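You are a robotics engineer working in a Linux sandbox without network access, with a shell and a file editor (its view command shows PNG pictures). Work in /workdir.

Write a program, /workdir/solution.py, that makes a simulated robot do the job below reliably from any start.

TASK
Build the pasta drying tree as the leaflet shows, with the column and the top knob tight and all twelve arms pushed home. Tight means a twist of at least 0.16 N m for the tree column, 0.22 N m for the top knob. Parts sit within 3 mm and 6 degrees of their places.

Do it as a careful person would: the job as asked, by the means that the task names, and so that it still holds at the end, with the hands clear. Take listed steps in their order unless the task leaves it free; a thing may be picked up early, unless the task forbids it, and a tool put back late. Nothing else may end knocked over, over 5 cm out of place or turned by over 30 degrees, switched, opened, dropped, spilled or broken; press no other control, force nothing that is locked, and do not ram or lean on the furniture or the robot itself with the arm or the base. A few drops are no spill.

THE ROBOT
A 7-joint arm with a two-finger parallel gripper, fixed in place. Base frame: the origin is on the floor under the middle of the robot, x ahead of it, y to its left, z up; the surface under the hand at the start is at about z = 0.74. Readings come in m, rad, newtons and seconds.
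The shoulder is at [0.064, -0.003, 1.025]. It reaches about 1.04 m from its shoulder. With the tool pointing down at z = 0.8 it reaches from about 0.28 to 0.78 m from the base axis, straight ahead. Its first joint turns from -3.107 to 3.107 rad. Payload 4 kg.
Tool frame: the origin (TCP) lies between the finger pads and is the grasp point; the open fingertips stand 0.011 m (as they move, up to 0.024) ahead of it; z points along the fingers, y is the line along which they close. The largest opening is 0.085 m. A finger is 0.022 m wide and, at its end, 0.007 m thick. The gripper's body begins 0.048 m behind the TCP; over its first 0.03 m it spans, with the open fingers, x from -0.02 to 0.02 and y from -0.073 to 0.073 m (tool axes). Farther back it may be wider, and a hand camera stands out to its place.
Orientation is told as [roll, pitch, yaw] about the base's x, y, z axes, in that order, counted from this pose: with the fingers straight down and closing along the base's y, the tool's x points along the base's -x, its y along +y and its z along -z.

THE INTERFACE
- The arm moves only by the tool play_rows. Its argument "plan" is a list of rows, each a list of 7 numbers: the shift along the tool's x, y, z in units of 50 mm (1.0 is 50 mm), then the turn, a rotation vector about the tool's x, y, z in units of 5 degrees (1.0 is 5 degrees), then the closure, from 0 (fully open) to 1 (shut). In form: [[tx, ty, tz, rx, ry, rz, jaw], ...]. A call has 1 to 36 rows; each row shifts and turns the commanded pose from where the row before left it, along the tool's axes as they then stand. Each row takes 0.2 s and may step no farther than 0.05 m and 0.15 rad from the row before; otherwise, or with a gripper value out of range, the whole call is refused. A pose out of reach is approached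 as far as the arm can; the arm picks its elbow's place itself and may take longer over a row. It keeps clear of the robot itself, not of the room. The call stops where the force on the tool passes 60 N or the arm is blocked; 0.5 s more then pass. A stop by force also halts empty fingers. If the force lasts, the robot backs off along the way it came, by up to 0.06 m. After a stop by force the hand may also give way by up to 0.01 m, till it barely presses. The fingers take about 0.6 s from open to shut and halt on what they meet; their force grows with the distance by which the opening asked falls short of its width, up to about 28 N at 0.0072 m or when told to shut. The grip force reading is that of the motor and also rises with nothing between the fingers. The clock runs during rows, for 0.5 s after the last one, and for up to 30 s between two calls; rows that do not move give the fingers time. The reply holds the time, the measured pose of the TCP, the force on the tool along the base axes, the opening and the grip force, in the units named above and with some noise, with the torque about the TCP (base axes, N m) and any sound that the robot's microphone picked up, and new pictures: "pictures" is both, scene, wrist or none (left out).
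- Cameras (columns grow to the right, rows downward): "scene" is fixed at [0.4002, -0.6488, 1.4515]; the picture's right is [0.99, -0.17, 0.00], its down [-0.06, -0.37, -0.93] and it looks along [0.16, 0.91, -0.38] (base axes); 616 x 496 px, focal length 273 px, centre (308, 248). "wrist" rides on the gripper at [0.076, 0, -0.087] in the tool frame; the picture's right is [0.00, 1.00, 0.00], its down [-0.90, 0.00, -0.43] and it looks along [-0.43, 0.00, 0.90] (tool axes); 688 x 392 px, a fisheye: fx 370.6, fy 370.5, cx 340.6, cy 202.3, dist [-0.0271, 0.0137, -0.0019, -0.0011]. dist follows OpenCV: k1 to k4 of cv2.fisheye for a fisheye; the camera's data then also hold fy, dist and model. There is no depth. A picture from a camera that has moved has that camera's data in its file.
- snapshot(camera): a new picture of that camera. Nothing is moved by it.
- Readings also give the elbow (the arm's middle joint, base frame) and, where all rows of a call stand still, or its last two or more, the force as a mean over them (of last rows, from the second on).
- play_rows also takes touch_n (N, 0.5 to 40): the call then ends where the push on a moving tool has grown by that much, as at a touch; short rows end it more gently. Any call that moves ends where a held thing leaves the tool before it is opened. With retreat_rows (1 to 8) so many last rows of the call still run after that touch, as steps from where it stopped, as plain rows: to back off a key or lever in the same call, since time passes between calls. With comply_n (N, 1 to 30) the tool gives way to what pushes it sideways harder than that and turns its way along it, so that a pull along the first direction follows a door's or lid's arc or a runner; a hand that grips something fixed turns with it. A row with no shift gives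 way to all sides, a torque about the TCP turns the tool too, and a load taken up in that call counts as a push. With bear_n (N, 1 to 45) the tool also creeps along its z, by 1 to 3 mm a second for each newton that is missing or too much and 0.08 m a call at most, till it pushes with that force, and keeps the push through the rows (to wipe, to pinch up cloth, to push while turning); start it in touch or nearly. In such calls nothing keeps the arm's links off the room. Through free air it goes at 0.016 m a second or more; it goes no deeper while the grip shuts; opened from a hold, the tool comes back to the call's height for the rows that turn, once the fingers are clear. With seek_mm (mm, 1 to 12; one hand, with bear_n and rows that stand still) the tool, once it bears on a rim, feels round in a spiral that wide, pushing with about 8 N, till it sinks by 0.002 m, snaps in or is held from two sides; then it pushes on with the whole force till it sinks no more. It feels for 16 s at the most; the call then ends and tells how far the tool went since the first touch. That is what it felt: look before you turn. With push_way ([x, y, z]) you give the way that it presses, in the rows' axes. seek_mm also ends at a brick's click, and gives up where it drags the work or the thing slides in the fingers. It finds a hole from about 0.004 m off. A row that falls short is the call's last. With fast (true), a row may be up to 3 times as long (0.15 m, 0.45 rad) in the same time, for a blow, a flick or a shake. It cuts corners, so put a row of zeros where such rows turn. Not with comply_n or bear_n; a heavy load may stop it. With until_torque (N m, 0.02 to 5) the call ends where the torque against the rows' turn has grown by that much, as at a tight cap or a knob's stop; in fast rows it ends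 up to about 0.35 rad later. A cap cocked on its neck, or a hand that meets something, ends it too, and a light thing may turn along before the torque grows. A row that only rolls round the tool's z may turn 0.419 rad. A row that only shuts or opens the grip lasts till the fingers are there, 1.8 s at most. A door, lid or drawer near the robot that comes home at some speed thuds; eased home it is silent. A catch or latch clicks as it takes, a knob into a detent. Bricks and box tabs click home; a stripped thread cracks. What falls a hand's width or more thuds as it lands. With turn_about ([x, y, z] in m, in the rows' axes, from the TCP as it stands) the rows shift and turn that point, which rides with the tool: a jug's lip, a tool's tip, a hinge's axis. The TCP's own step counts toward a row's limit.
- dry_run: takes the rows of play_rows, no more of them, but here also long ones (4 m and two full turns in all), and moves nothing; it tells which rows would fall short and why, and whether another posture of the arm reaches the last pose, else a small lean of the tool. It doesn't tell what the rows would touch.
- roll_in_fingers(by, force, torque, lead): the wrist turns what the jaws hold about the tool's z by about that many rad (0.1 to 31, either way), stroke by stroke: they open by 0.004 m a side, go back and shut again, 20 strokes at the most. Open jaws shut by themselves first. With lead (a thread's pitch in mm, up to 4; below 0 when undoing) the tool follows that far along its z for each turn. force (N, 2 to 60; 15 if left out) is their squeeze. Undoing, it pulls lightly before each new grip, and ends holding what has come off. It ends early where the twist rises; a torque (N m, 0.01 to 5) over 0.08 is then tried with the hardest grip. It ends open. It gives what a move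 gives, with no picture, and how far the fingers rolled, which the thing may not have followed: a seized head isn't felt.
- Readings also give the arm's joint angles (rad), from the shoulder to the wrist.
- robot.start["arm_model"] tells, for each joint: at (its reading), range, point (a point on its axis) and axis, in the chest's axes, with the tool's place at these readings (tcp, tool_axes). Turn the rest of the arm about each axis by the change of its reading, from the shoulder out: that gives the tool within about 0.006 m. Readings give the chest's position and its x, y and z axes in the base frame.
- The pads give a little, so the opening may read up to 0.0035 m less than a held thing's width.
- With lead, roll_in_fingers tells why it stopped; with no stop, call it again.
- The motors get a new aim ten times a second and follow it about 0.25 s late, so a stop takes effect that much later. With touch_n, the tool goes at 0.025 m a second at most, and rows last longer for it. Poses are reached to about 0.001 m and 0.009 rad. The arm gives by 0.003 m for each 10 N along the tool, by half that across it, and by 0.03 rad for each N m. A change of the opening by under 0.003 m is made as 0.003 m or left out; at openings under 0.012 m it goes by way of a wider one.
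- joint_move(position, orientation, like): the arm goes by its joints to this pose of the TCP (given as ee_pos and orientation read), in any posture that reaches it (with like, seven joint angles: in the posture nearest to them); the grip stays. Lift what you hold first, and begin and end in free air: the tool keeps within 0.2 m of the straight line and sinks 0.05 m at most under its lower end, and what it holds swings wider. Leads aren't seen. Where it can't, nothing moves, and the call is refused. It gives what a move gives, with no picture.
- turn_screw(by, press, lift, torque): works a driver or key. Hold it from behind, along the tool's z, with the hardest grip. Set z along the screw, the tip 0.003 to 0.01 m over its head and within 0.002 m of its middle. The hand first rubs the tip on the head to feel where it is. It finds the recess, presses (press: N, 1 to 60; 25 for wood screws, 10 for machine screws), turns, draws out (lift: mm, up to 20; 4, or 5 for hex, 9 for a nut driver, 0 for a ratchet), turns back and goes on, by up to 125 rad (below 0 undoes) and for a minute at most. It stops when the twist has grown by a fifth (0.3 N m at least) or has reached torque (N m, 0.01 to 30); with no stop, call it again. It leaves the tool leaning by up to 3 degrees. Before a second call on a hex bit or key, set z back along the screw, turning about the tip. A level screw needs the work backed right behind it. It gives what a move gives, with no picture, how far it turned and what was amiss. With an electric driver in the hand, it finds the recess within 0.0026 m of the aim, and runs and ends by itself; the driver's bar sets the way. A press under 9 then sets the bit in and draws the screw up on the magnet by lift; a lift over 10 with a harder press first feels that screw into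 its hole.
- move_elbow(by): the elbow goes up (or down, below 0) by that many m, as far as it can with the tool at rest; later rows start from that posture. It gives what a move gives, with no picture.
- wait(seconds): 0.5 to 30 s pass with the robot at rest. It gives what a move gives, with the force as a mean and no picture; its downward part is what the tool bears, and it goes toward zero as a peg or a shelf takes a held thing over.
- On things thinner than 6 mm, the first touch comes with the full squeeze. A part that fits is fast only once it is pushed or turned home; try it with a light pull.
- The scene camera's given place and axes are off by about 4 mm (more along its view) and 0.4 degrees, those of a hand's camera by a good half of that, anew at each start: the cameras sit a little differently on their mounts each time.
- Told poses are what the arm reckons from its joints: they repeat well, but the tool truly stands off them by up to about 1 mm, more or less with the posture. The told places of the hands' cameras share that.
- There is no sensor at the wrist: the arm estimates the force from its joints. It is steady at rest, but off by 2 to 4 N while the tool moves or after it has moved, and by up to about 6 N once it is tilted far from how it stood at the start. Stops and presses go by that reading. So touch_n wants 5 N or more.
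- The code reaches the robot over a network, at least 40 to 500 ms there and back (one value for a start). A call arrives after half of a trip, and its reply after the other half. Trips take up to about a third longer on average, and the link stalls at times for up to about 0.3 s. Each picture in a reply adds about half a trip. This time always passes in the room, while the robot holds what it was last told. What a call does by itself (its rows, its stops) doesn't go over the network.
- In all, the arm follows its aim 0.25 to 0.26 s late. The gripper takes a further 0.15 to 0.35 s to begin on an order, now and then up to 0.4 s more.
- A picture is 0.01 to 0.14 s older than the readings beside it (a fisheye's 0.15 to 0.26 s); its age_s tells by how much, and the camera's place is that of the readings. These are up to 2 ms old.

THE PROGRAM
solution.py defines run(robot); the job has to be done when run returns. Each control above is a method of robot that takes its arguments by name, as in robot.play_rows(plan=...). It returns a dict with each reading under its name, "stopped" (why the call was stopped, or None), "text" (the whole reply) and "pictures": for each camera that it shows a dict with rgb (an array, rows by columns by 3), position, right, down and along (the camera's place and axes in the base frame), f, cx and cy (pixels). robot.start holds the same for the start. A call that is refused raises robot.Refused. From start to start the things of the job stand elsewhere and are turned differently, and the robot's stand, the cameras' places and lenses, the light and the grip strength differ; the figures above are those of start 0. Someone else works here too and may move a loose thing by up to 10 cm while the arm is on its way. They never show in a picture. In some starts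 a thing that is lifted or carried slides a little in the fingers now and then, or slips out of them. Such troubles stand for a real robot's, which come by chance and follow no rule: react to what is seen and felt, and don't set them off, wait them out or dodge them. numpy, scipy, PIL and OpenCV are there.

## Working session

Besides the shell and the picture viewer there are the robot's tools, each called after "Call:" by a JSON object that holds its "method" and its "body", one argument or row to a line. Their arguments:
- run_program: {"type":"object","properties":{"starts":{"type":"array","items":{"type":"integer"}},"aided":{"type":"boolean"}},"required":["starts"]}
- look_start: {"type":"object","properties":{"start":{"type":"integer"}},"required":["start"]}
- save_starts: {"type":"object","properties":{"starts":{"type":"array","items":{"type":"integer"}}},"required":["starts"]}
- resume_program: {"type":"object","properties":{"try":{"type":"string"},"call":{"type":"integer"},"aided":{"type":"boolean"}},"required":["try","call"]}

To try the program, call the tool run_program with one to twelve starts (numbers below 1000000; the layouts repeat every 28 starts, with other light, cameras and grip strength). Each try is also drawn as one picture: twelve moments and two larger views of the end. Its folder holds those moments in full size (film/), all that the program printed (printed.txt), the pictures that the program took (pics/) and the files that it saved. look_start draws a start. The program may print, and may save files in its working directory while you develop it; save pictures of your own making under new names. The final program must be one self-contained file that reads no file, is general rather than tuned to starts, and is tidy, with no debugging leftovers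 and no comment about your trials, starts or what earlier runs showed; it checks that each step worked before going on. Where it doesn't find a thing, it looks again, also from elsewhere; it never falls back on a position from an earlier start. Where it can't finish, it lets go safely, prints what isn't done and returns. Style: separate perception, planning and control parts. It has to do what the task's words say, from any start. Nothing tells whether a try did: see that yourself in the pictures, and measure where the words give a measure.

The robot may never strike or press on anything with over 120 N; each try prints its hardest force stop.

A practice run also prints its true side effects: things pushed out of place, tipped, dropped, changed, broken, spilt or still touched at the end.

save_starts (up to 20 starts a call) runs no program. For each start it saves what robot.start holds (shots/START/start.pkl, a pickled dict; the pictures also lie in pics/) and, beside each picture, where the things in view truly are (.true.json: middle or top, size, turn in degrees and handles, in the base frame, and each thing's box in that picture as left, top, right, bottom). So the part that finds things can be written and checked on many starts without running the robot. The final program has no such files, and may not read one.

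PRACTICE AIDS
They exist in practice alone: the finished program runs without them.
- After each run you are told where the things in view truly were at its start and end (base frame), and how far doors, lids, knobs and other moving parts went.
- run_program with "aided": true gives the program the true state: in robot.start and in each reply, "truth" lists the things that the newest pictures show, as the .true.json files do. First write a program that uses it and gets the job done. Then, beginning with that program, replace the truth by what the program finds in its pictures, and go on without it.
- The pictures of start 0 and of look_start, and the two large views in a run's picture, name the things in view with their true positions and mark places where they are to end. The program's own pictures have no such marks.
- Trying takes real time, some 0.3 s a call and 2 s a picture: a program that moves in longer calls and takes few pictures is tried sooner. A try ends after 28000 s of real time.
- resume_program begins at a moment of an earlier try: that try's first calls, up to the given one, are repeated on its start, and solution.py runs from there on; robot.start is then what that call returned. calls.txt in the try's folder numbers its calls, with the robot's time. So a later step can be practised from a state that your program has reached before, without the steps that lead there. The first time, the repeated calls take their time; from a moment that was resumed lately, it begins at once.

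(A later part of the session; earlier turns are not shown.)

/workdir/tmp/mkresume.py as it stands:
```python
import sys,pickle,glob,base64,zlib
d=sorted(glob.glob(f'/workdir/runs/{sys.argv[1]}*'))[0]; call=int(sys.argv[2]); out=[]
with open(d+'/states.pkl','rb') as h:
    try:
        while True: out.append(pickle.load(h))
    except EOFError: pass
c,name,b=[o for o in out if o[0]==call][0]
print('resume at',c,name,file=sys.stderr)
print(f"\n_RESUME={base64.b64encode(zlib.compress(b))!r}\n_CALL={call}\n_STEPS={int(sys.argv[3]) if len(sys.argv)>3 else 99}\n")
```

```bash
cd /workdir && ls && wc -l src/*.py && ls runs | tail -8 && cat build.sh
```

```text
build.sh
exp
pics
runs
shots
solution.py
src
start0
tmp
    93 src/00_head.py
   238 src/10_geometry.py
   431 src/20_views.py
   279 src/30_finding.py
   200 src/40_planning.py
   285 src/50_grasps.py
   159 src/60_control.py
   267 src/70_looking.py
   316 src/80_hands.py
   162 src/90_job.py
  2430 total
039_start6
040_start0
041_start0
041_start1
041_start2
041_start3
042_start4
042_start5
#!/bin/bash
# usage: build.sh [debug|final|resume RUN CALL [STEPS] [exp.py]|experiment.py]
cd /workdir
case "$1" in
 final) cat src/[0-9]*.py | python3 tmp/strip.py > solution.py;;
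 debug|"") cat src/[0-9]*.py exp/trace.py > solution.py;;
 resume) (cat src/[0-9]*.py $5; python3 tmp/mkresume.py $2 $3 $4; cat exp/trace.py) > solution.py;;
 *) cat src/[0-9]*.py "$@" exp/trace.py > solution.py;;
esac
python3 -c "import ast;ast.parse(open('/workdir/solution.py').read())"
(cat src/[0-9]*.py; echo; echo "def trace(*a): print(*[np.round(v,4) if isinstance(v,(float,np.ndarray)) else v for v in a])") > tmp/lib.py
```

```bash
cd /workdir && cat src/00*.py src/10*.py
```

```text
"""Builds the pasta drying tree of the leaflet.

Order of the leaflet: column on the marble base; three times a hub and a spacer, each hub
turned 30 degrees further anticlockwise; the top knob; four arms per hub, from the bottom up.

Parts of this file: dimensions, geometry, perception, planning, control, the job.
All lengths are in metres, angles in radians, and places in the robot's base frame.
"""
import contextlib
import copy
import functools
import itertools
from dataclasses import dataclass, field, replace

import cv2
import numpy as np
from scipy import ndimage
from scipy.spatial.transform import Rotation

# ======================================================================================
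# Dimensions
# ======================================================================================


@dataclass(frozen=True)
class Kind:
    """A kind of part. All are round about their own z axis, which starts at their foot."""
    name: str
    colour: str
    profile: tuple          # (height, radius) along the outline of the coloured portion
    blocks: tuple           # (from, to, radius) of the cylinders that enclose the whole part
    grip_width: float = 0.0
    reversible: bool = False

    @property
    def length(self):
        return self.blocks[-1][1]

    @property
    def radius(self):
        return max(block[2] for block in self.blocks)


BASE = Kind("base", "white", ((0.021, 0.085), (0.024, 0.082)), ((0, 0.024, 0.085), (0.024, 0.038, 0.005)))
COLUMN = Kind("column", "wood",
              ((0, 0.026), (0.008, 0.026), (0.022, 0.015), (0.108, 0.015), (0.116, 0.02), (0.12, 0.02)),
              ((0, 0.02, 0.026), (0.02, 0.11, 0.015), (0.11, 0.12, 0.02), (0.12, 0.28, 0.004)), 0.030)
ROD = Kind("rod", "usable", ((0, 0.004), (0.16, 0.004)), ((0, 0.16, 0.004),), 0.008)
HUB = Kind("hub", "brown", ((0, 0.028), (0.028, 0.028)), ((0, 0.028, 0.028),), 0.056, True)
SPACER = Kind("spacer", "wood", ((0, 0.014), (0.02, 0.014)), ((0, 0.02, 0.014),), 0.028, True)
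KNOB = Kind("knob", "green",
            ((0, 0.012), (0.008, 0.012), (0.012, 0.0154), (0.018, 0.0175), (0.024, 0.0175), (0.030, 0.0154),
             (0.035, 0.011), (0.039, 0.003)), ((0, 0.039, 0.018),), 0.034)
ARM = Kind("arm", "wood", ((0, 0.0045), (0.0015, 0.006), (0.1585, 0.006), (0.16, 0.0045)),
           ((0, 0.16, 0.006),), 0.012, True)

KIT = {COLUMN: 1, HUB: 3, SPACER: 3, KNOB: 1, ARM: 12}

TABLE_Z = 0.74
BASE_HEIGHT, SHOULDER_HEIGHT = 0.024, 0.12
HOLE_RADIUS, HOLE_BOTTOM = 0.0066, 0.0095
KNOB_CENTRE, THREAD_PITCH = 0.021, 0.00125
FREE_DROP = 0.0085          # how far the column and the knob go over their screws before the threads meet
HUB_STAGGER, ARM_DROOP = np.radians(30), np.radians(3.5)
COLUMN_TORQUE, KNOB_TORQUE = 0.16, 0.22
RACK_LENGTH, RACK_WIDTH, RACK_HEIGHT, RACK_FLOOR, RAIL_OFFSET = 0.26, 0.12, 0.022, 0.006, 0.052
LEAFLET_WIDTH, LEAFLET_HEIGHT, LEAFLET_LEAN = 0.42, 0.30, 0.33

MAX_OPENING, PAD_WIDTH, SET_DOWN_GAP = 0.0853, 0.022, 0.005
CAMERA_PLACE = np.array([0.076, 0.0, -0.087])
CAMERA_REACH = np.radians(52.5)     # how far off the tool's z the hand camera sees, past the fingers

UP = np.array([0.0, 0.0, 1.0])
TOOL_DOWN = np.diag([-1.0, 1.0, -1.0])
FELL_SHORT = "it fell short"


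class Trouble(Exception):
    """A step did not work; the message says what was seen or felt."""


class NoWay(Trouble):
    """A pose cannot be reached."""


class Lost(Trouble):
    """A thing is not where it was last seen."""


class BadGrip(Trouble):
    """The part in the hand cannot be fitted as it is held."""


# ======================================================================================
# Geometry
# ======================================================================================

def unit(v):
    v = np.asarray(v, float)
    return v / np.maximum(np.linalg.norm(v, axis=-1, keepdims=True), 1e-12)


def dot(a, b):
    return np.sum(a * b, axis=-1)


def ramp(x, low, high):
    """0 up to low and 1 from high on; high may be the smaller one."""
    return np.clip((x - low) / (high - low), 0, 1)


def wrap(angle, period=2 * np.pi):
    return (np.asarray(angle) + period / 2) % period - period / 2


def heading(angle):
    """Level unit vector(s) at this angle from the x axis."""
    angle = np.asarray(angle, float)
    return np.stack([np.cos(angle), np.sin(angle), np.zeros_like(angle)], -1)


def bearing(v):
    return np.arctan2(v[..., 1], v[..., 0])


def at_height(point, z):
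    return np.array([point[0], point[1], z], float)


def level_distance(a, b):
    return np.hypot(a[..., 0] - b[..., 0], a[..., 1] - b[..., 1])


def about(axis, angle):
    """Rotation matrix, or stack of them, about the coordinate axis 0, 1 or 2."""
    angle = np.asarray(angle, float)
    i, j = (axis + 1) % 3, (axis + 2) % 3
    m = np.zeros(angle.shape + (3, 3))
    m[..., axis, axis] = 1.0
    m[..., i, i] = m[..., j, j] = np.cos(angle)
    m[..., j, i] = np.sin(angle)
    m[..., i, j] = -np.sin(angle)
    return m


def turn_matrix(rotvec):
    return Rotation.from_rotvec(rotvec).as_matrix()


def turn_vector(matrix):
    return Rotation.from_matrix(matrix).as_rotvec()


def axes_along(direction):
    """Axes whose z is this direction and whose y is level."""
    return about(2, bearing(direction)) @ about(1, np.arccos(np.clip(unit(direction)[2], -1, 1)))


def tool_axes(camera_side, lean=0.0):
    """Axes of the downward tool with the hand camera towards the bearing camera_side.

    A positive lean moves the wrist to the camera's side.
    """
    return about(2, camera_side) @ about(1, lean) @ about(0, np.pi)


@dataclass
class Pose:
    """A place and axes (columns); both may be stacks."""
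    p: np.ndarray
    R: np.ndarray

    def __matmul__(self, other):
        return Pose(self.p + (self.R @ other.p[..., None])[..., 0], self.R @ other.R)

    def __getitem__(self, index):
        return Pose(self.p[index], self.R[index])

    def inverse(self):
        back = np.swapaxes(self.R, -1, -2)
        return Pose(-(back @ self.p[..., None])[..., 0], back)

    @property
    def axis(self):
        return self.R[..., 2]

    def world(self, local):
        return self.p + np.asarray(local) @ self.R.T

    def local(self, point):
        return (np.asarray(point) - self.p) @ self.R

    def shifted(self, by):
        return Pose(self.p + by, self.R)

    def advanced(self, distance):
        """Shifted along its own z."""
        return self.shifted(distance * self.axis)

    def turned(self, centre, rotvec):
        m = turn_matrix(rotvec)
        return Pose(centre + m @ (self.p - centre), m @ self.R)

    def towards(self, other, fraction):
        step = turn_vector(other.R @ self.R.T)
        return Pose(self.p + fraction * (other.p - self.p), turn_matrix(fraction * step) @ self.R)

    def gap(self, other):
        return (float(np.linalg.norm(other.p - self.p)),
                float(np.linalg.norm(turn_vector(other.R @ self.R.T))))


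def upright(place, yaw=0.0):
    return Pose(np.asarray(place, float), about(2, yaw))


def spin(angle):
    """The pure turn(s) about z."""
    return Pose(np.zeros(np.shape(angle) + (3,)), about(2, angle))


def stack(poses):
    return Pose(np.array([s.p for s in poses]), np.array([s.R for s in poses]))


def holding(local, point, R):
    """The pose with axes R that brings its point local to point."""
    return Pose(np.asarray(point) - R @ np.asarray(local), R)


def cylinder_distance(local, low, high, radius):
    radial = np.hypot(local[..., 0], local[..., 1]) - radius
    axial = np.abs(local[..., 2] - (low + high) / 2) - (high - low) / 2
    return np.hypot(np.maximum(radial, 0), np.maximum(axial, 0)) + np.minimum(np.maximum(radial, axial), 0)


@dataclass(eq=False)
class Part:
    """A part with the pose of its foot; support is the share of its outline that was seen."""
    kind: Kind
    pose: Pose
    support: float = 0.0

    @property
    def middle(self):
        return self.pose.advanced(self.kind.length / 2).p

    @property
    def standing(self):
        return self.pose.axis[2] > 0.9

    def reversed(self):
        return self.pose @ Pose(self.kind.length * UP, about(0, np.pi))

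    def distance(self, pts):
        local = self.pose.local(pts)
        return np.min([cylinder_distance(local, *block) for block in self.kind.blocks], axis=0)

    def hulls(self):
        """Sets of points whose convex hulls enclose the part."""
        round_ = heading(np.linspace(0, 2 * np.pi, 12, endpoint=False))
        return [self.pose.world(np.vstack([(radius + 0.003) * round_ + z * UP for z in np.linspace(low, high, 4)]))
                for low, high, radius in self.kind.blocks]

    def spheres(self):
        """Rows of (x, y, z, radius) that enclose the part."""
        rows = []
        for low, high, radius in self.kind.blocks:
            inset = min(radius, high - low) / 2
            heights = np.linspace(low + inset, high - inset, int((high - low) / max(radius, 0.008) / 1.5) + 1)
            rows += [(*self.pose.advanced(z).p, radius) for z in heights]
        return np.array(rows)


def stacked(parts):
    """One part with the outline of these parts, which stand one on the other."""
    foot = parts[0].pose.p
    profile = [(z + part.pose.p[2] - foot[2], radius) for part in parts for z, radius in part.kind.profile]
    profile = tuple((z + 1e-5 * i, radius) for i, (z, radius) in enumerate(profile))
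    return Part(Kind("tree", "timber", profile, ((0, profile[-1][0], HUB.radius),)), upright(foot))


def stack_height(level):
    """The height of the foot of a hub; for level 3 that of the knob."""
    return TABLE_Z + BASE_HEIGHT + SHOULDER_HEIGHT + level * (HUB.length + SPACER.length)


def hole_poses(hub_pose):
    """The poses of level arms that are fully in the four holes of a hub."""
    ways = heading(bearing(hub_pose.R[:, 0]) + np.arange(4) * np.pi / 2)
    return [Pose(hub_pose.advanced(HUB.length / 2).p + HOLE_BOTTOM * way, axes_along(way)) for way in ways]


def hanging(hole, swing=0.0):
    """An arm in the hole with this pose; it droops in its socket, and may be swung aside."""
    mouth = hole.advanced(HUB.radius - HOLE_BOTTOM).p
    return Part(ARM, hole.turned(mouth, ARM_DROOP * np.cross(UP, hole.axis) + swing * UP))


@dataclass(eq=False)
class Box:
    pose: Pose
    half: np.ndarray

    def distance(self, pts):
        d = np.abs(self.pose.local(pts)) - self.half
        return np.linalg.norm(np.maximum(d, 0), axis=-1) + np.minimum(d.max(-1), 0)

    def hulls(self):
        return [self.pose.world(self.half * list(itertools.product(np.linspace(-1, 1, 5), repeat=3)))]

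    def covers(self, pts, margin=0.0):
        """Whether the points lie over or under this upright box, widened by the margin."""
        return np.all(np.abs(self.pose.local(pts)[..., :2]) < self.half[:2] + margin, axis=-1)


@dataclass(eq=False)
class Wall:
    """Everything behind a plane."""
    point: np.ndarray
    normal: np.ndarray

    def distance(self, pts):
        return (pts - self.point) @ self.normal


def fingertip_reach(opening):
    """How far the fingertips stand ahead of the TCP; the fingers swing on 57.5 mm links."""
    return float(np.sqrt(0.0575 ** 2 - (opening / 2 - 0.0057) ** 2)) - 0.033
```

```bash
cd /workdir && cat src/20*.py
```

```text
# ======================================================================================
# Perception: pictures and colours
# ======================================================================================

def tints(rgb):
    """Yellowness and redness as logarithms of channel ratios, and the brightness."""
    logs = np.log(rgb + 4.0)
    return logs[..., 1] - logs[..., 2], logs[..., 0] - logs[..., 1], rgb.mean(-1)


class HandCamera:
    """What holds for all pictures of the hand camera: its mounting error and its colour cast."""

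    def __init__(self):
        self.mount = upright(np.zeros(3))
        self.table_tint = None

    def learn_tint(self, pictures):
        """Takes the colour of the table, the bluest large thing in view, as the reference."""
        pixels = np.vstack([cv2.blur(p["rgb"], (3, 3))[::3, ::3].reshape(-1, 3) for p in pictures])
        yellow, red, light = tints(pixels[pixels.max(1) < 250].astype(np.float32))
        warmth = np.where(light > 85, yellow + red, np.nan)
        table = warmth < np.nanpercentile(warmth, 12) + 0.09
        self.table_tint = float(np.median(yellow[table])), float(np.median(red[table]))


class View:
    """A picture of the hand camera, with the maps of its colours."""

    def __init__(self, camera, picture, opening):
        self.camera, self.picture = camera, picture
        self.told = Pose(np.array(picture["position"], float),
                         np.array([picture[name] for name in ("right", "down", "along")], float).T)
        self.focal = picture["f"]
        self.rgb = cv2.GaussianBlur(picture["rgb"].astype(np.float32), (0, 0), 0.6)
        self.maps = self.classify()
        self.maps["usable"] = self.beside_fingers(opening)

    @property
    def pose(self):
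        return self.told @ self.camera.mount

    def classify(self):
        yellow, red, light = tints(self.rgb)
        yellow, red = yellow - self.camera.table_tint[0], red - self.camera.table_tint[1]
        warm, green, shade = yellow + red, (yellow - red) / 2, ramp(light, 75, 45)
        wood = ramp(yellow, 0.2, 0.3) * ramp(red, 0.52, 0.46) * ramp(red, 0.0, 0.08) * ramp(light, 40, 60)
        brown = ramp(red + 0.2 * shade, 0.38, 0.48) * ramp(yellow + 0.1 * shade, 0.18, 0.28) * ramp(light, 190, 160)
        return {
            "table": ramp(warm, 0.17, 0.11) * ramp(green, 0.055, 0.035) * ramp(light, 50, 70),
            "white": ramp(warm, 0.10, 0.16) * ramp(yellow, 0.30, 0.22) * ramp(light, 120, 160),
            "wood": wood,
            "lit wood": wood * light,
            "brown": brown,
            "timber": np.maximum(wood, brown),
            "green": ramp(red, -0.05, -0.13) * ramp(yellow, 0.08, 0.16),
            "light": light,
            "rgb": self.rgb,
            "look": np.dstack([yellow, red, 0.35 * np.log(light + 20)]),
        }

    def beside_fingers(self, opening):
        """1 for the pixels that the fingers and their links do not hide."""
        mask = np.ones(self.rgb.shape[:2], np.float32)
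        tip, inner = fingertip_reach(opening), opening / 2
        axes = about(1, -0.445) @ about(2, np.pi / 2)
        camera = Pose(CAMERA_PLACE, axes) @ self.camera.mount
        pad = (0.012, (-0.0015, 0.009), (0.001, -0.04))
        back = (0.012, (0.0, 0.015), (-0.017, -0.04))
        joint = (0.02, (0.001, 0.017), (-0.037, -0.06))
        link = (0.02, (0.001, 0.033), (-0.047, -0.06))
        knuckle = (0.02, (0.001, 0.05), (-0.057, -0.066))
        for side, (depth, across, along) in itertools.product((-1, 1), (pad, back, joint, link, knuckle)):
            corners = np.array(list(itertools.product((-depth, 0, depth), across, along))) + (0, inner, tip)
            pixels = self.pixels(camera.local(corners * (1, side, 1)))
            cv2.fillConvexPoly(mask, cv2.convexHull(np.round(pixels).astype(np.int32)), 0.0)
        mask[[0, -1]] = mask[:, [0, -1]] = 0
        return mask

    def without(self, shapes):
        """This view with the pixels that the shapes take up marked as unusable."""
        other, mask = copy.copy(self), self.maps["usable"].copy()
        for points in itertools.chain(*(shape.hulls() for shape in shapes)):
            cv2.fillConvexPoly(mask, cv2.convexHull(np.round(self.project(points)).astype(np.int32)), 0.0)
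        other.maps = {**self.maps, "usable": mask}
        return other

    def pixels(self, local):
        """Where points in the camera's axes show in the fisheye picture."""
        p = self.picture
        off = np.maximum(np.hypot(local[..., 0], local[..., 1]), 1e-9)
        angle = np.minimum(np.arctan2(off, local[..., 2]), 1.4)
        scale = angle * np.polyval([*p["dist"][::-1], 1.0], angle ** 2) / off
        return np.stack([p["cx"] + p["f"] * scale * local[..., 0], p["cy"] + p["fy"] * scale * local[..., 1]], -1)

    def project(self, pts):
        return self.pixels(self.pose.local(pts)).astype(np.float32)

    def read(self, name, pixels):
        """A map's values at a two-dimensional array of pixels; 0 outside the picture."""
        return cv2.remap(self.maps[name], pixels, None, cv2.INTER_LINEAR)

    def shows(self, pts):
        return self.read("usable", self.project(np.reshape(pts, (1, -1, 3))))[0] > 0.99


# ======================================================================================
# Perception: fitting the outlines of parts
# ======================================================================================

def silhouette(kind, eye):
    """Points on the outline of a part seen from eye, and the outward directions; in its frame."""
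    profile = np.array([(kind.profile[0][0], 0), *kind.profile, (kind.profile[-1][0], 0)])
    steps = np.diff(profile, axis=0)
    faces = unit(np.c_[steps[:, 0], -steps[:, 1]])
    round_ = heading(np.linspace(0, 2 * np.pi, max(28, int(kind.radius / 0.0007)), endpoint=False))
    points, outward = [], []
    for (height, radius), before, after in zip(profile[1:-1], faces, faces[1:]):
        rim = radius * round_ + height * UP
        one, two = (face[0] * round_ + face[1] * UP for face in (before, after))
        across = unit(np.cross(np.cross(UP, round_), eye - rim))
        on_edge = dot(one, eye - rim) * dot(two, eye - rim) < 0
        points.append(rim[on_edge])
        outward.append((across * np.sign(dot(across, one + two))[:, None])[on_edge])
    for start, step, (out, up) in zip(profile[1:-2], steps[1:-1], faces[1:-1]):
        count = int(np.hypot(*step) / max(0.002, kind.length / 70))
        height, radius = (start + np.outer((np.arange(count) + 0.5) / max(count, 1), step)).T
        cosine = (radius - up / out * (eye[2] - height)) / max(np.hypot(eye[0], eye[1]), 1e-6)
        real = np.abs(cosine) < 1
        for side in (-1, 1):
            radial = heading(bearing(eye) + side * np.arccos(cosine[real]))
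            points.append(radius[real, None] * radial + height[real, None] * UP)
            outward.append(out * radial + up * UP)
    points, outward = np.vstack(points), np.vstack(outward)
    free = ~ray_meets(kind, eye, points + 0.0007 * outward)
    return points[free], outward[free]


def ray_meets(kind, eye, through):
    """Whether the rays from eye through these points meet the part; in its frame."""
    heights, radii = np.array(kind.profile).T
    ray = through - eye
    nearest = -(ray[:, :2] @ eye[:2]) / np.maximum(dot(ray[:, :2], ray[:, :2]), 1e-12)
    rise = np.where(np.abs(ray[:, 2:]) < 1e-9, 1e-9, ray[:, 2:])
    probes = eye + np.c_[nearest, (heights - eye[2]) / rise][..., None] * ray[:, None]
    within = np.abs(probes[..., 2] - (heights[0] + heights[-1]) / 2) <= np.ptp(heights) / 2 + 1e-6
    return np.any(within & (np.hypot(probes[..., 0], probes[..., 1]) < np.interp(probes[..., 2], heights, radii)), 1)


@dataclass
class Edges:
    """Outline points of a part in one view, and how many pixels further out an edge was found."""
    view: View
    points: np.ndarray
    outward: np.ndarray
    offset: np.ndarray
    strength: np.ndarray

    @property
    def pixel_size(self):
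        return np.linalg.norm(self.points - self.view.pose.p, axis=1) / self.view.focal

    @property
    def hits(self):
        """For each point, how well it lies on an edge."""
        return self.strength * ramp(np.abs(self.offset) - 0.0004 / self.pixel_size, 1.6, 0.9)


def find_edges(part, view, window):
    """Looks for the part's edge within window of where its outline should be; None if out of view."""
    eye = view.pose.p
    points, outward = silhouette(part.kind, part.pose.local(eye))
    points, outward = part.pose.world(points), outward @ part.pose.R.T
    shown = view.shows(points) if len(points) else []
    if np.sum(shown) < 8:
        return None
    points, outward = points[shown], outward[shown]
    size = np.linalg.norm(points - eye, axis=1) / view.focal
    reach = max(2.5, window / np.median(size))
    steps = np.arange(-np.ceil(reach) - 3, np.ceil(reach) + 3.1, 0.5)
    pixels = view.project(points[:, None] + steps[:, None] * (size[:, None] * outward)[:, None])
    look, rgb, own, usable = (view.read(name, pixels) for name in ("look", "rgb", part.kind.colour, "usable"))
    change, slope = (np.linalg.norm(values[:, 7:-3] - values[:, 3:-7], axis=-1) for values in (look, rgb))
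    inside = np.maximum(own[:, :-10], own[:, 2:-8])
    response = change * inside * (1 - 0.5 * own[:, 10:]) * (usable[:, :-10] * usable[:, 10:] > 0.99)
    steps = steps[5:-5]
    best = np.clip(np.argmax(response * np.exp(-0.6 * (steps / reach) ** 2), 1), 1, len(steps) - 2)
    rows, near = np.arange(len(points))[:, None], np.clip(best[:, None] + np.arange(-4, 5), 0, len(steps) - 1)
    peak = slope[rows, near]
    peak = np.maximum(peak - 0.6 * peak.max(1, keepdims=True), 1e-9)
    offset = dot(peak, steps[near]) / peak.sum(1)
    return Edges(view, points, outward, offset, ramp(response[rows[:, 0], best], 0.015, 0.06))


def support(part, views):
    """The share of the outline that lies on edges; for an arm, of each of its stretches as well."""
    found = [edges for view in views if (edges := find_edges(part, view, 0)) is not None]
    if not found:
        return 0.0
    hits = np.concatenate([edges.hits for edges in found])
    if part.kind is not ARM:
        return float(hits.mean())
    stretch = np.digitize(part.pose.local(np.vstack([e.points for e in found]))[:, 2], (0.002, 0.03, 0.13, 0.158))
    worst = min(hits[stretch == i].mean() for i in np.unique(stretch))
    return float(min(hits.mean(), 0.25 + worst))


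def freedom(shifts=(), turns=()):
    """The ways in which a fit may move a thing: columns of (shift, turn), each one deviation long."""
    return np.array([[*s, 0, 0, 0] for s in shifts] + [[0, 0, 0, *t] for t in turns], float).reshape(-1, 6).T


def sliding(deviation):
    return freedom(deviation * np.eye(3)[:2])


def floating(part, shift, tilt):
    return freedom(np.diag(np.broadcast_to(shift, 3)), np.broadcast_to(tilt, 2)[:, None] * part.pose.R.T[:2])


class OutlineFit:
    """Moves parts, and on request the camera's mount, until their outlines lie on edges."""

    MOUNT_FREEDOM = freedom(np.diag((0.002, 0.002, 0.006)), 0.004 * np.eye(3))
    EDGE_NOISE, INDEPENDENT_POINTS = 0.5, 12

    def __init__(self, parts, freedoms, views, calibrate=False):
        self.parts, self.views, self.camera = parts, views, views[0].camera
        self.freedoms = list(freedoms) + [self.MOUNT_FREEDOM if calibrate else freedom()]
        ends = np.cumsum([0] + [f.shape[1] for f in self.freedoms])
        self.slots = [slice(a, b) for a, b in zip(ends, ends[1:])]
        self.moved = np.zeros(ends[-1] + len(parts))
        self.swell = ends[-1]

    def run(self, window):
        for scale in (1, 0.7, 0.4, 0.2, 0, 0):
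            found = [(i, edges) for i, part in enumerate(self.parts) for view in self.views
                     if (edges := find_edges(part, view, scale * window)) is not None]
            if not found:
                break
            self.apply(self.solve(found, scale * window))
        for part in self.parts:
            part.support = support(part, self.views)

    def solve(self, found, window):
        """The robust least-squares step, in deviations, towards the edges."""
        rows, offsets, weights, spreads = [], [], [], []
        for i, edges in found:
            eye, count = edges.view.pose, len(edges.points)
            slope = edges.outward / edges.pixel_size[:, None]
            row = np.zeros((count, len(self.moved)))
            row[:, self.slots[i]] = np.c_[slope, np.cross(edges.points - self.parts[i].middle, slope)] @ self.freedoms[i]
            row[:, self.slots[-1]] = -np.c_[slope @ eye.R, np.cross(edges.points - eye.p, slope) @ eye.R] @ self.freedoms[-1]
            row[:, self.swell + i] = self.EDGE_NOISE
            rows.append(row)
            offsets.append(edges.offset - self.EDGE_NOISE * self.moved[self.swell + i])
            weights.append(edges.strength * min(1, self.INDEPENDENT_POINTS / count) / self.EDGE_NOISE ** 2)
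            spreads.append(np.maximum(0.8, 0.4 * window / edges.pixel_size))
        rows, offsets, weights, spreads = map(np.concatenate, (rows, offsets, weights, spreads))
        step = np.zeros(len(self.moved))
        for slack in (3, 2, 1, 1, 1):
            weighted = rows.T * (weights / (1 + ((offsets - rows @ step) / (slack * spreads)) ** 2) ** 2)
            step = np.linalg.solve(weighted @ rows + np.eye(len(step)), weighted @ offsets - self.moved)
        return step

    def apply(self, step):
        self.moved += step
        twists = [f @ step[slot] for f, slot in zip(self.freedoms, self.slots)]
        for part, twist in zip(self.parts, twists):
            part.pose = part.pose.turned(part.middle, twist[3:]).shifted(twist[:3])
        self.camera.mount = self.camera.mount @ Pose(twists[-1][:3], turn_matrix(twists[-1][3:]))


def fitted(part, ways, views, window):
    """A copy of the part, fitted to the views."""
    part = replace(part)
    OutlineFit([part], [ways], views).run(window)
    return part


def anywhere(deviation):
    return freedom(np.diag((deviation, deviation, 0.5 * deviation)))


def sighted(part, views, least, trust=0.9):
    """The level shift of an upright part that the views show, or None if none shows it near its place.

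    A view from the side is only believed across its line of sight.
    """
    weights, pulls = [], []
    for view in views:
        found = fitted(part, anywhere(0.003), [view], 0.006)
        shift, sight = found.pose.p - part.pose.p, unit(part.middle - view.pose.p)
        trace("   sighted", part.kind.name, found.support, np.array([shift @ unit(np.cross(UP, sight)), shift @ sight, shift[2]]) * 1e3)
        if found.support >= least and np.linalg.norm(shift) < 0.008:
            across = unit(np.cross(UP, sight))
            onward = np.cross(across, UP)
            weights.append(np.outer(across, across) + sight[2] ** 8 * np.outer(onward, onward))
            pulls.append(weights[-1] @ (shift - sight * shift[2] / min(sight[2], -0.5)))
    return np.linalg.solve(sum(weights) + (1 / trust - 1) * np.eye(3), sum(pulls)) if weights else None


def hinged(part, hinge, shifts, turns):
    """The freedom of a part to shift, and to turn about a point."""
    turns = np.array(turns)
    return np.c_[freedom(shifts), np.c_[np.cross(turns, part.middle - hinge), turns].T]


def best_fit(guesses, ways, views, window, good):
    """The fit of the first guess, unless that is not good and the fit of another one is clearly better."""
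    best = None
    for guess in guesses:
        found = fitted(guess, ways(guess), views, window)
        if best is None or found.support > best.support + 0.1:
            best = found
        if best.support >= good:
            break
    return best


def lengthwise_shift(arm, views, reach=0.08, step=0.002):
    """How far to slide an arm along itself onto the stretch that has its colour and its side edges."""
    marks = np.arange(-reach, ARM.length + reach, step)
    bar = Part(replace(ARM, profile=((marks[0], ARM.radius), (marks[-1], ARM.radius))), arm.pose)
    core, evidence = arm.pose.world(np.outer(marks, UP)), np.zeros(len(marks))
    for view in views:
        evidence -= 2 * view.shows(core) * (1 - view.read("wood", view.project(core[None]))[0])
        if edges := find_edges(bar, view, 0):
            np.add.at(evidence, np.argmin(np.abs(arm.pose.local(edges.points)[:, 2:] - marks), 1), edges.hits - 0.3)
    totals = np.convolve(evidence, np.ones(round(ARM.length / step)), "valid")
    shifts = marks[:len(totals)]
    return shifts[np.argmax(totals - 60 * np.abs(shifts))]


def fitted_lengthwise(part, ways, views):
    """A fitted copy of the part; an arm whose sides fit but not its ends is tried further along as well."""
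    first = fitted(part, ways(part), views, 0.006)
    if part.kind is ARM and 0.24 < first.support < 0.7 and abs(shift := lengthwise_shift(first, views)) > 0.004:
        second = fitted(replace(first, pose=first.pose.advanced(shift)), ways(first), views, 0.005)
        return second if second.support > first.support - 0.15 else first
    return first


def seen_in_hand(part, tool, view):
    """A held part as the view shows it: it may sit aside with the pads, and slide or tip between them."""
    side, across, forward = tool.R.T
    pads = tool.advanced(0.018).p
    if part.kind is ARM:
        shifts = [0.001 * across, 0.002 * part.pose.axis, 0.0008 * np.cross(across, part.pose.axis)]
        turns = [0.02 * across, 0.005 * np.cross(across, part.pose.axis)]
        slips = itertools.product(np.outer((0, -0.006, 0.006), part.pose.axis), (0, -0.06, 0.06, -0.14, 0.14, -0.25, 0.25))
    else:
        shifts, turns = [0.001 * across, 0.002 * side, 0.002 * forward], [0.01 * across]
        slips = itertools.product(np.outer((0, -0.007, -0.014), part.pose.axis), (0, -0.12, 0.12))
    guesses = [replace(part, pose=part.pose.turned(pads, tip * across).shifted(slide)) for slide, tip in slips]
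    found = best_fit(guesses, lambda guess: hinged(guess, pads, shifts, turns), [view], 0.005,
                     0.7 if part.kind is ARM else 0.4)
    if part.kind is not ARM:
        sight = unit(part.pose.advanced(0.012).p - view.pose.p)
        found.pose = found.pose.shifted(-sight * ((found.pose.p - part.pose.p) @ sight))
    return found


def seen_in_hole(hole, views):
    """The arm that hangs in a hole, given by the pose of a level arm that is fully in; it may stand out."""
    way, mouth = hole.axis, hole.advanced(HUB.radius - HOLE_BOTTOM).p
    side = np.cross(UP, way)
    guesses = [hanging(hole.advanced(out), swing) for out in (0, 0.006, 0.012) for swing in (0, -0.05, 0.05)]
    shifts, turns = [0.003 * way, 0.001 * side, 0.0007 * UP], [0.03 * UP, 0.012 * side]
    return best_fit(guesses, lambda guess: hinged(guess, mouth, shifts, turns), views, 0.005, 0.6)


def seen_lying(part, views):
    """A lying part as the views show it; an arm is laid level where one of the usual rests fits as well."""
    free = fitted_lengthwise(part, lambda guess: floating(guess, (0.005, 0.005, 0.003), 0.04), views)
    ends = np.array([free.pose.p[2], free.reversed().p[2]])
    rests = TABLE_Z + np.array([ARM.radius, ARM.radius + RACK_FLOOR, RACK_HEIGHT])
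    rest = rests[np.argmin(np.abs(rests - ends.mean()))]
    if part.kind is not ARM or np.abs(ends - rest).max() > 0.004:
        return free
    pose = holding(ARM.length / 2 * UP, at_height(free.middle, rest), axes_along(at_height(free.pose.axis, 0)))
    level = fitted(Part(ARM, pose), freedom(0.002 * np.eye(3)[:2], [0.02 * UP]), views, 0.002)
    return level if level.support > free.support - 0.15 else free


def hole_contrast(hub, view, angles, rise=0.0, width=0.3):
    """How much darker it is just inside than just outside the rims of holes at these angles round a hub.

    Also returns how well the view shows each of these places.
    """
    around, rings = np.linspace(0, 2 * np.pi, 24, endpoint=False), []
    for radius in HOLE_RADIUS * np.array([1 - width, 1 + width]):
        side = HUB.radius * heading(angles[:, None] + np.arcsin(radius * np.cos(around) / HUB.radius))
        pixels = view.project(hub.pose.world(side + (HUB.length / 2 + rise + radius * np.sin(around))[:, None] * UP))
        rings.append((np.log(view.read("light", pixels) + 6), view.read("usable", pixels) > 0.99))
    shown = rings[0][1] & rings[1][1]
    contrast = (np.clip(rings[1][0] - rings[0][0], -0.6, 0.6) * shown).sum(1) / (shown.sum(1) + 1e-9)
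    facing = dot(heading(angles), unit(hub.pose.local(view.pose.p) - HUB.radius * heading(angles)))
    return contrast, ramp(facing, 0.15, 0.8) * ramp(shown.mean(1), 0.6, 1.0)


def summit(score):
    """Weights that pick out the top of a score."""
    return np.maximum(score - 0.8 * score.max(), 1e-12)


def hole_yaw(hub, views):
    """The turn about the hub's axis that brings its x onto a side hole, and the holes' contrast."""
    angles = np.radians(np.arange(0, 360, 0.5))
    total, weight = np.zeros(len(angles)), np.zeros(len(angles))
    for view in views:
        seen_there = fitted(hub, anywhere(0.0015), [view], 0.003)
        contrast, seen = hole_contrast(seen_there, view, angles, width=0.15)
        total, weight = total + seen * contrast, weight + seen
    contrast = total.reshape(4, -1).sum(0) / (weight.reshape(4, -1).sum(0) + 0.2)
    return float(np.angle(summit(contrast) @ np.exp(4j * angles[:len(contrast)])) / 4), float(contrast.max())


def hole_offset(hub, way, view):
    """By what turn round the hub and what rise the hole that faces this way is off its place, or None."""
    turns, rises = np.radians(np.arange(-12, 12.1, 0.5)), np.arange(-0.004, 0.0041, 0.0004)
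    angles = bearing(way @ hub.pose.R) + turns
    contrast, seen = np.array([hole_contrast(hub, view, angles, rise, 0.12) for rise in rises]).transpose(1, 0, 2)
    best = np.unravel_index(np.argmax(contrast * (seen > 0)), contrast.shape)
    trace("   hole", contrast[best], seen[best], np.degrees(turns[best[1]]), rises[best[0]] * 1e3)
    if contrast[best] < 0.2 or seen[best] < 0.4:
        return None
    weights = summit(contrast * (seen > 0))
    return np.average(turns, weights=weights.sum(0)), np.average(rises, weights=weights.sum(1))
```

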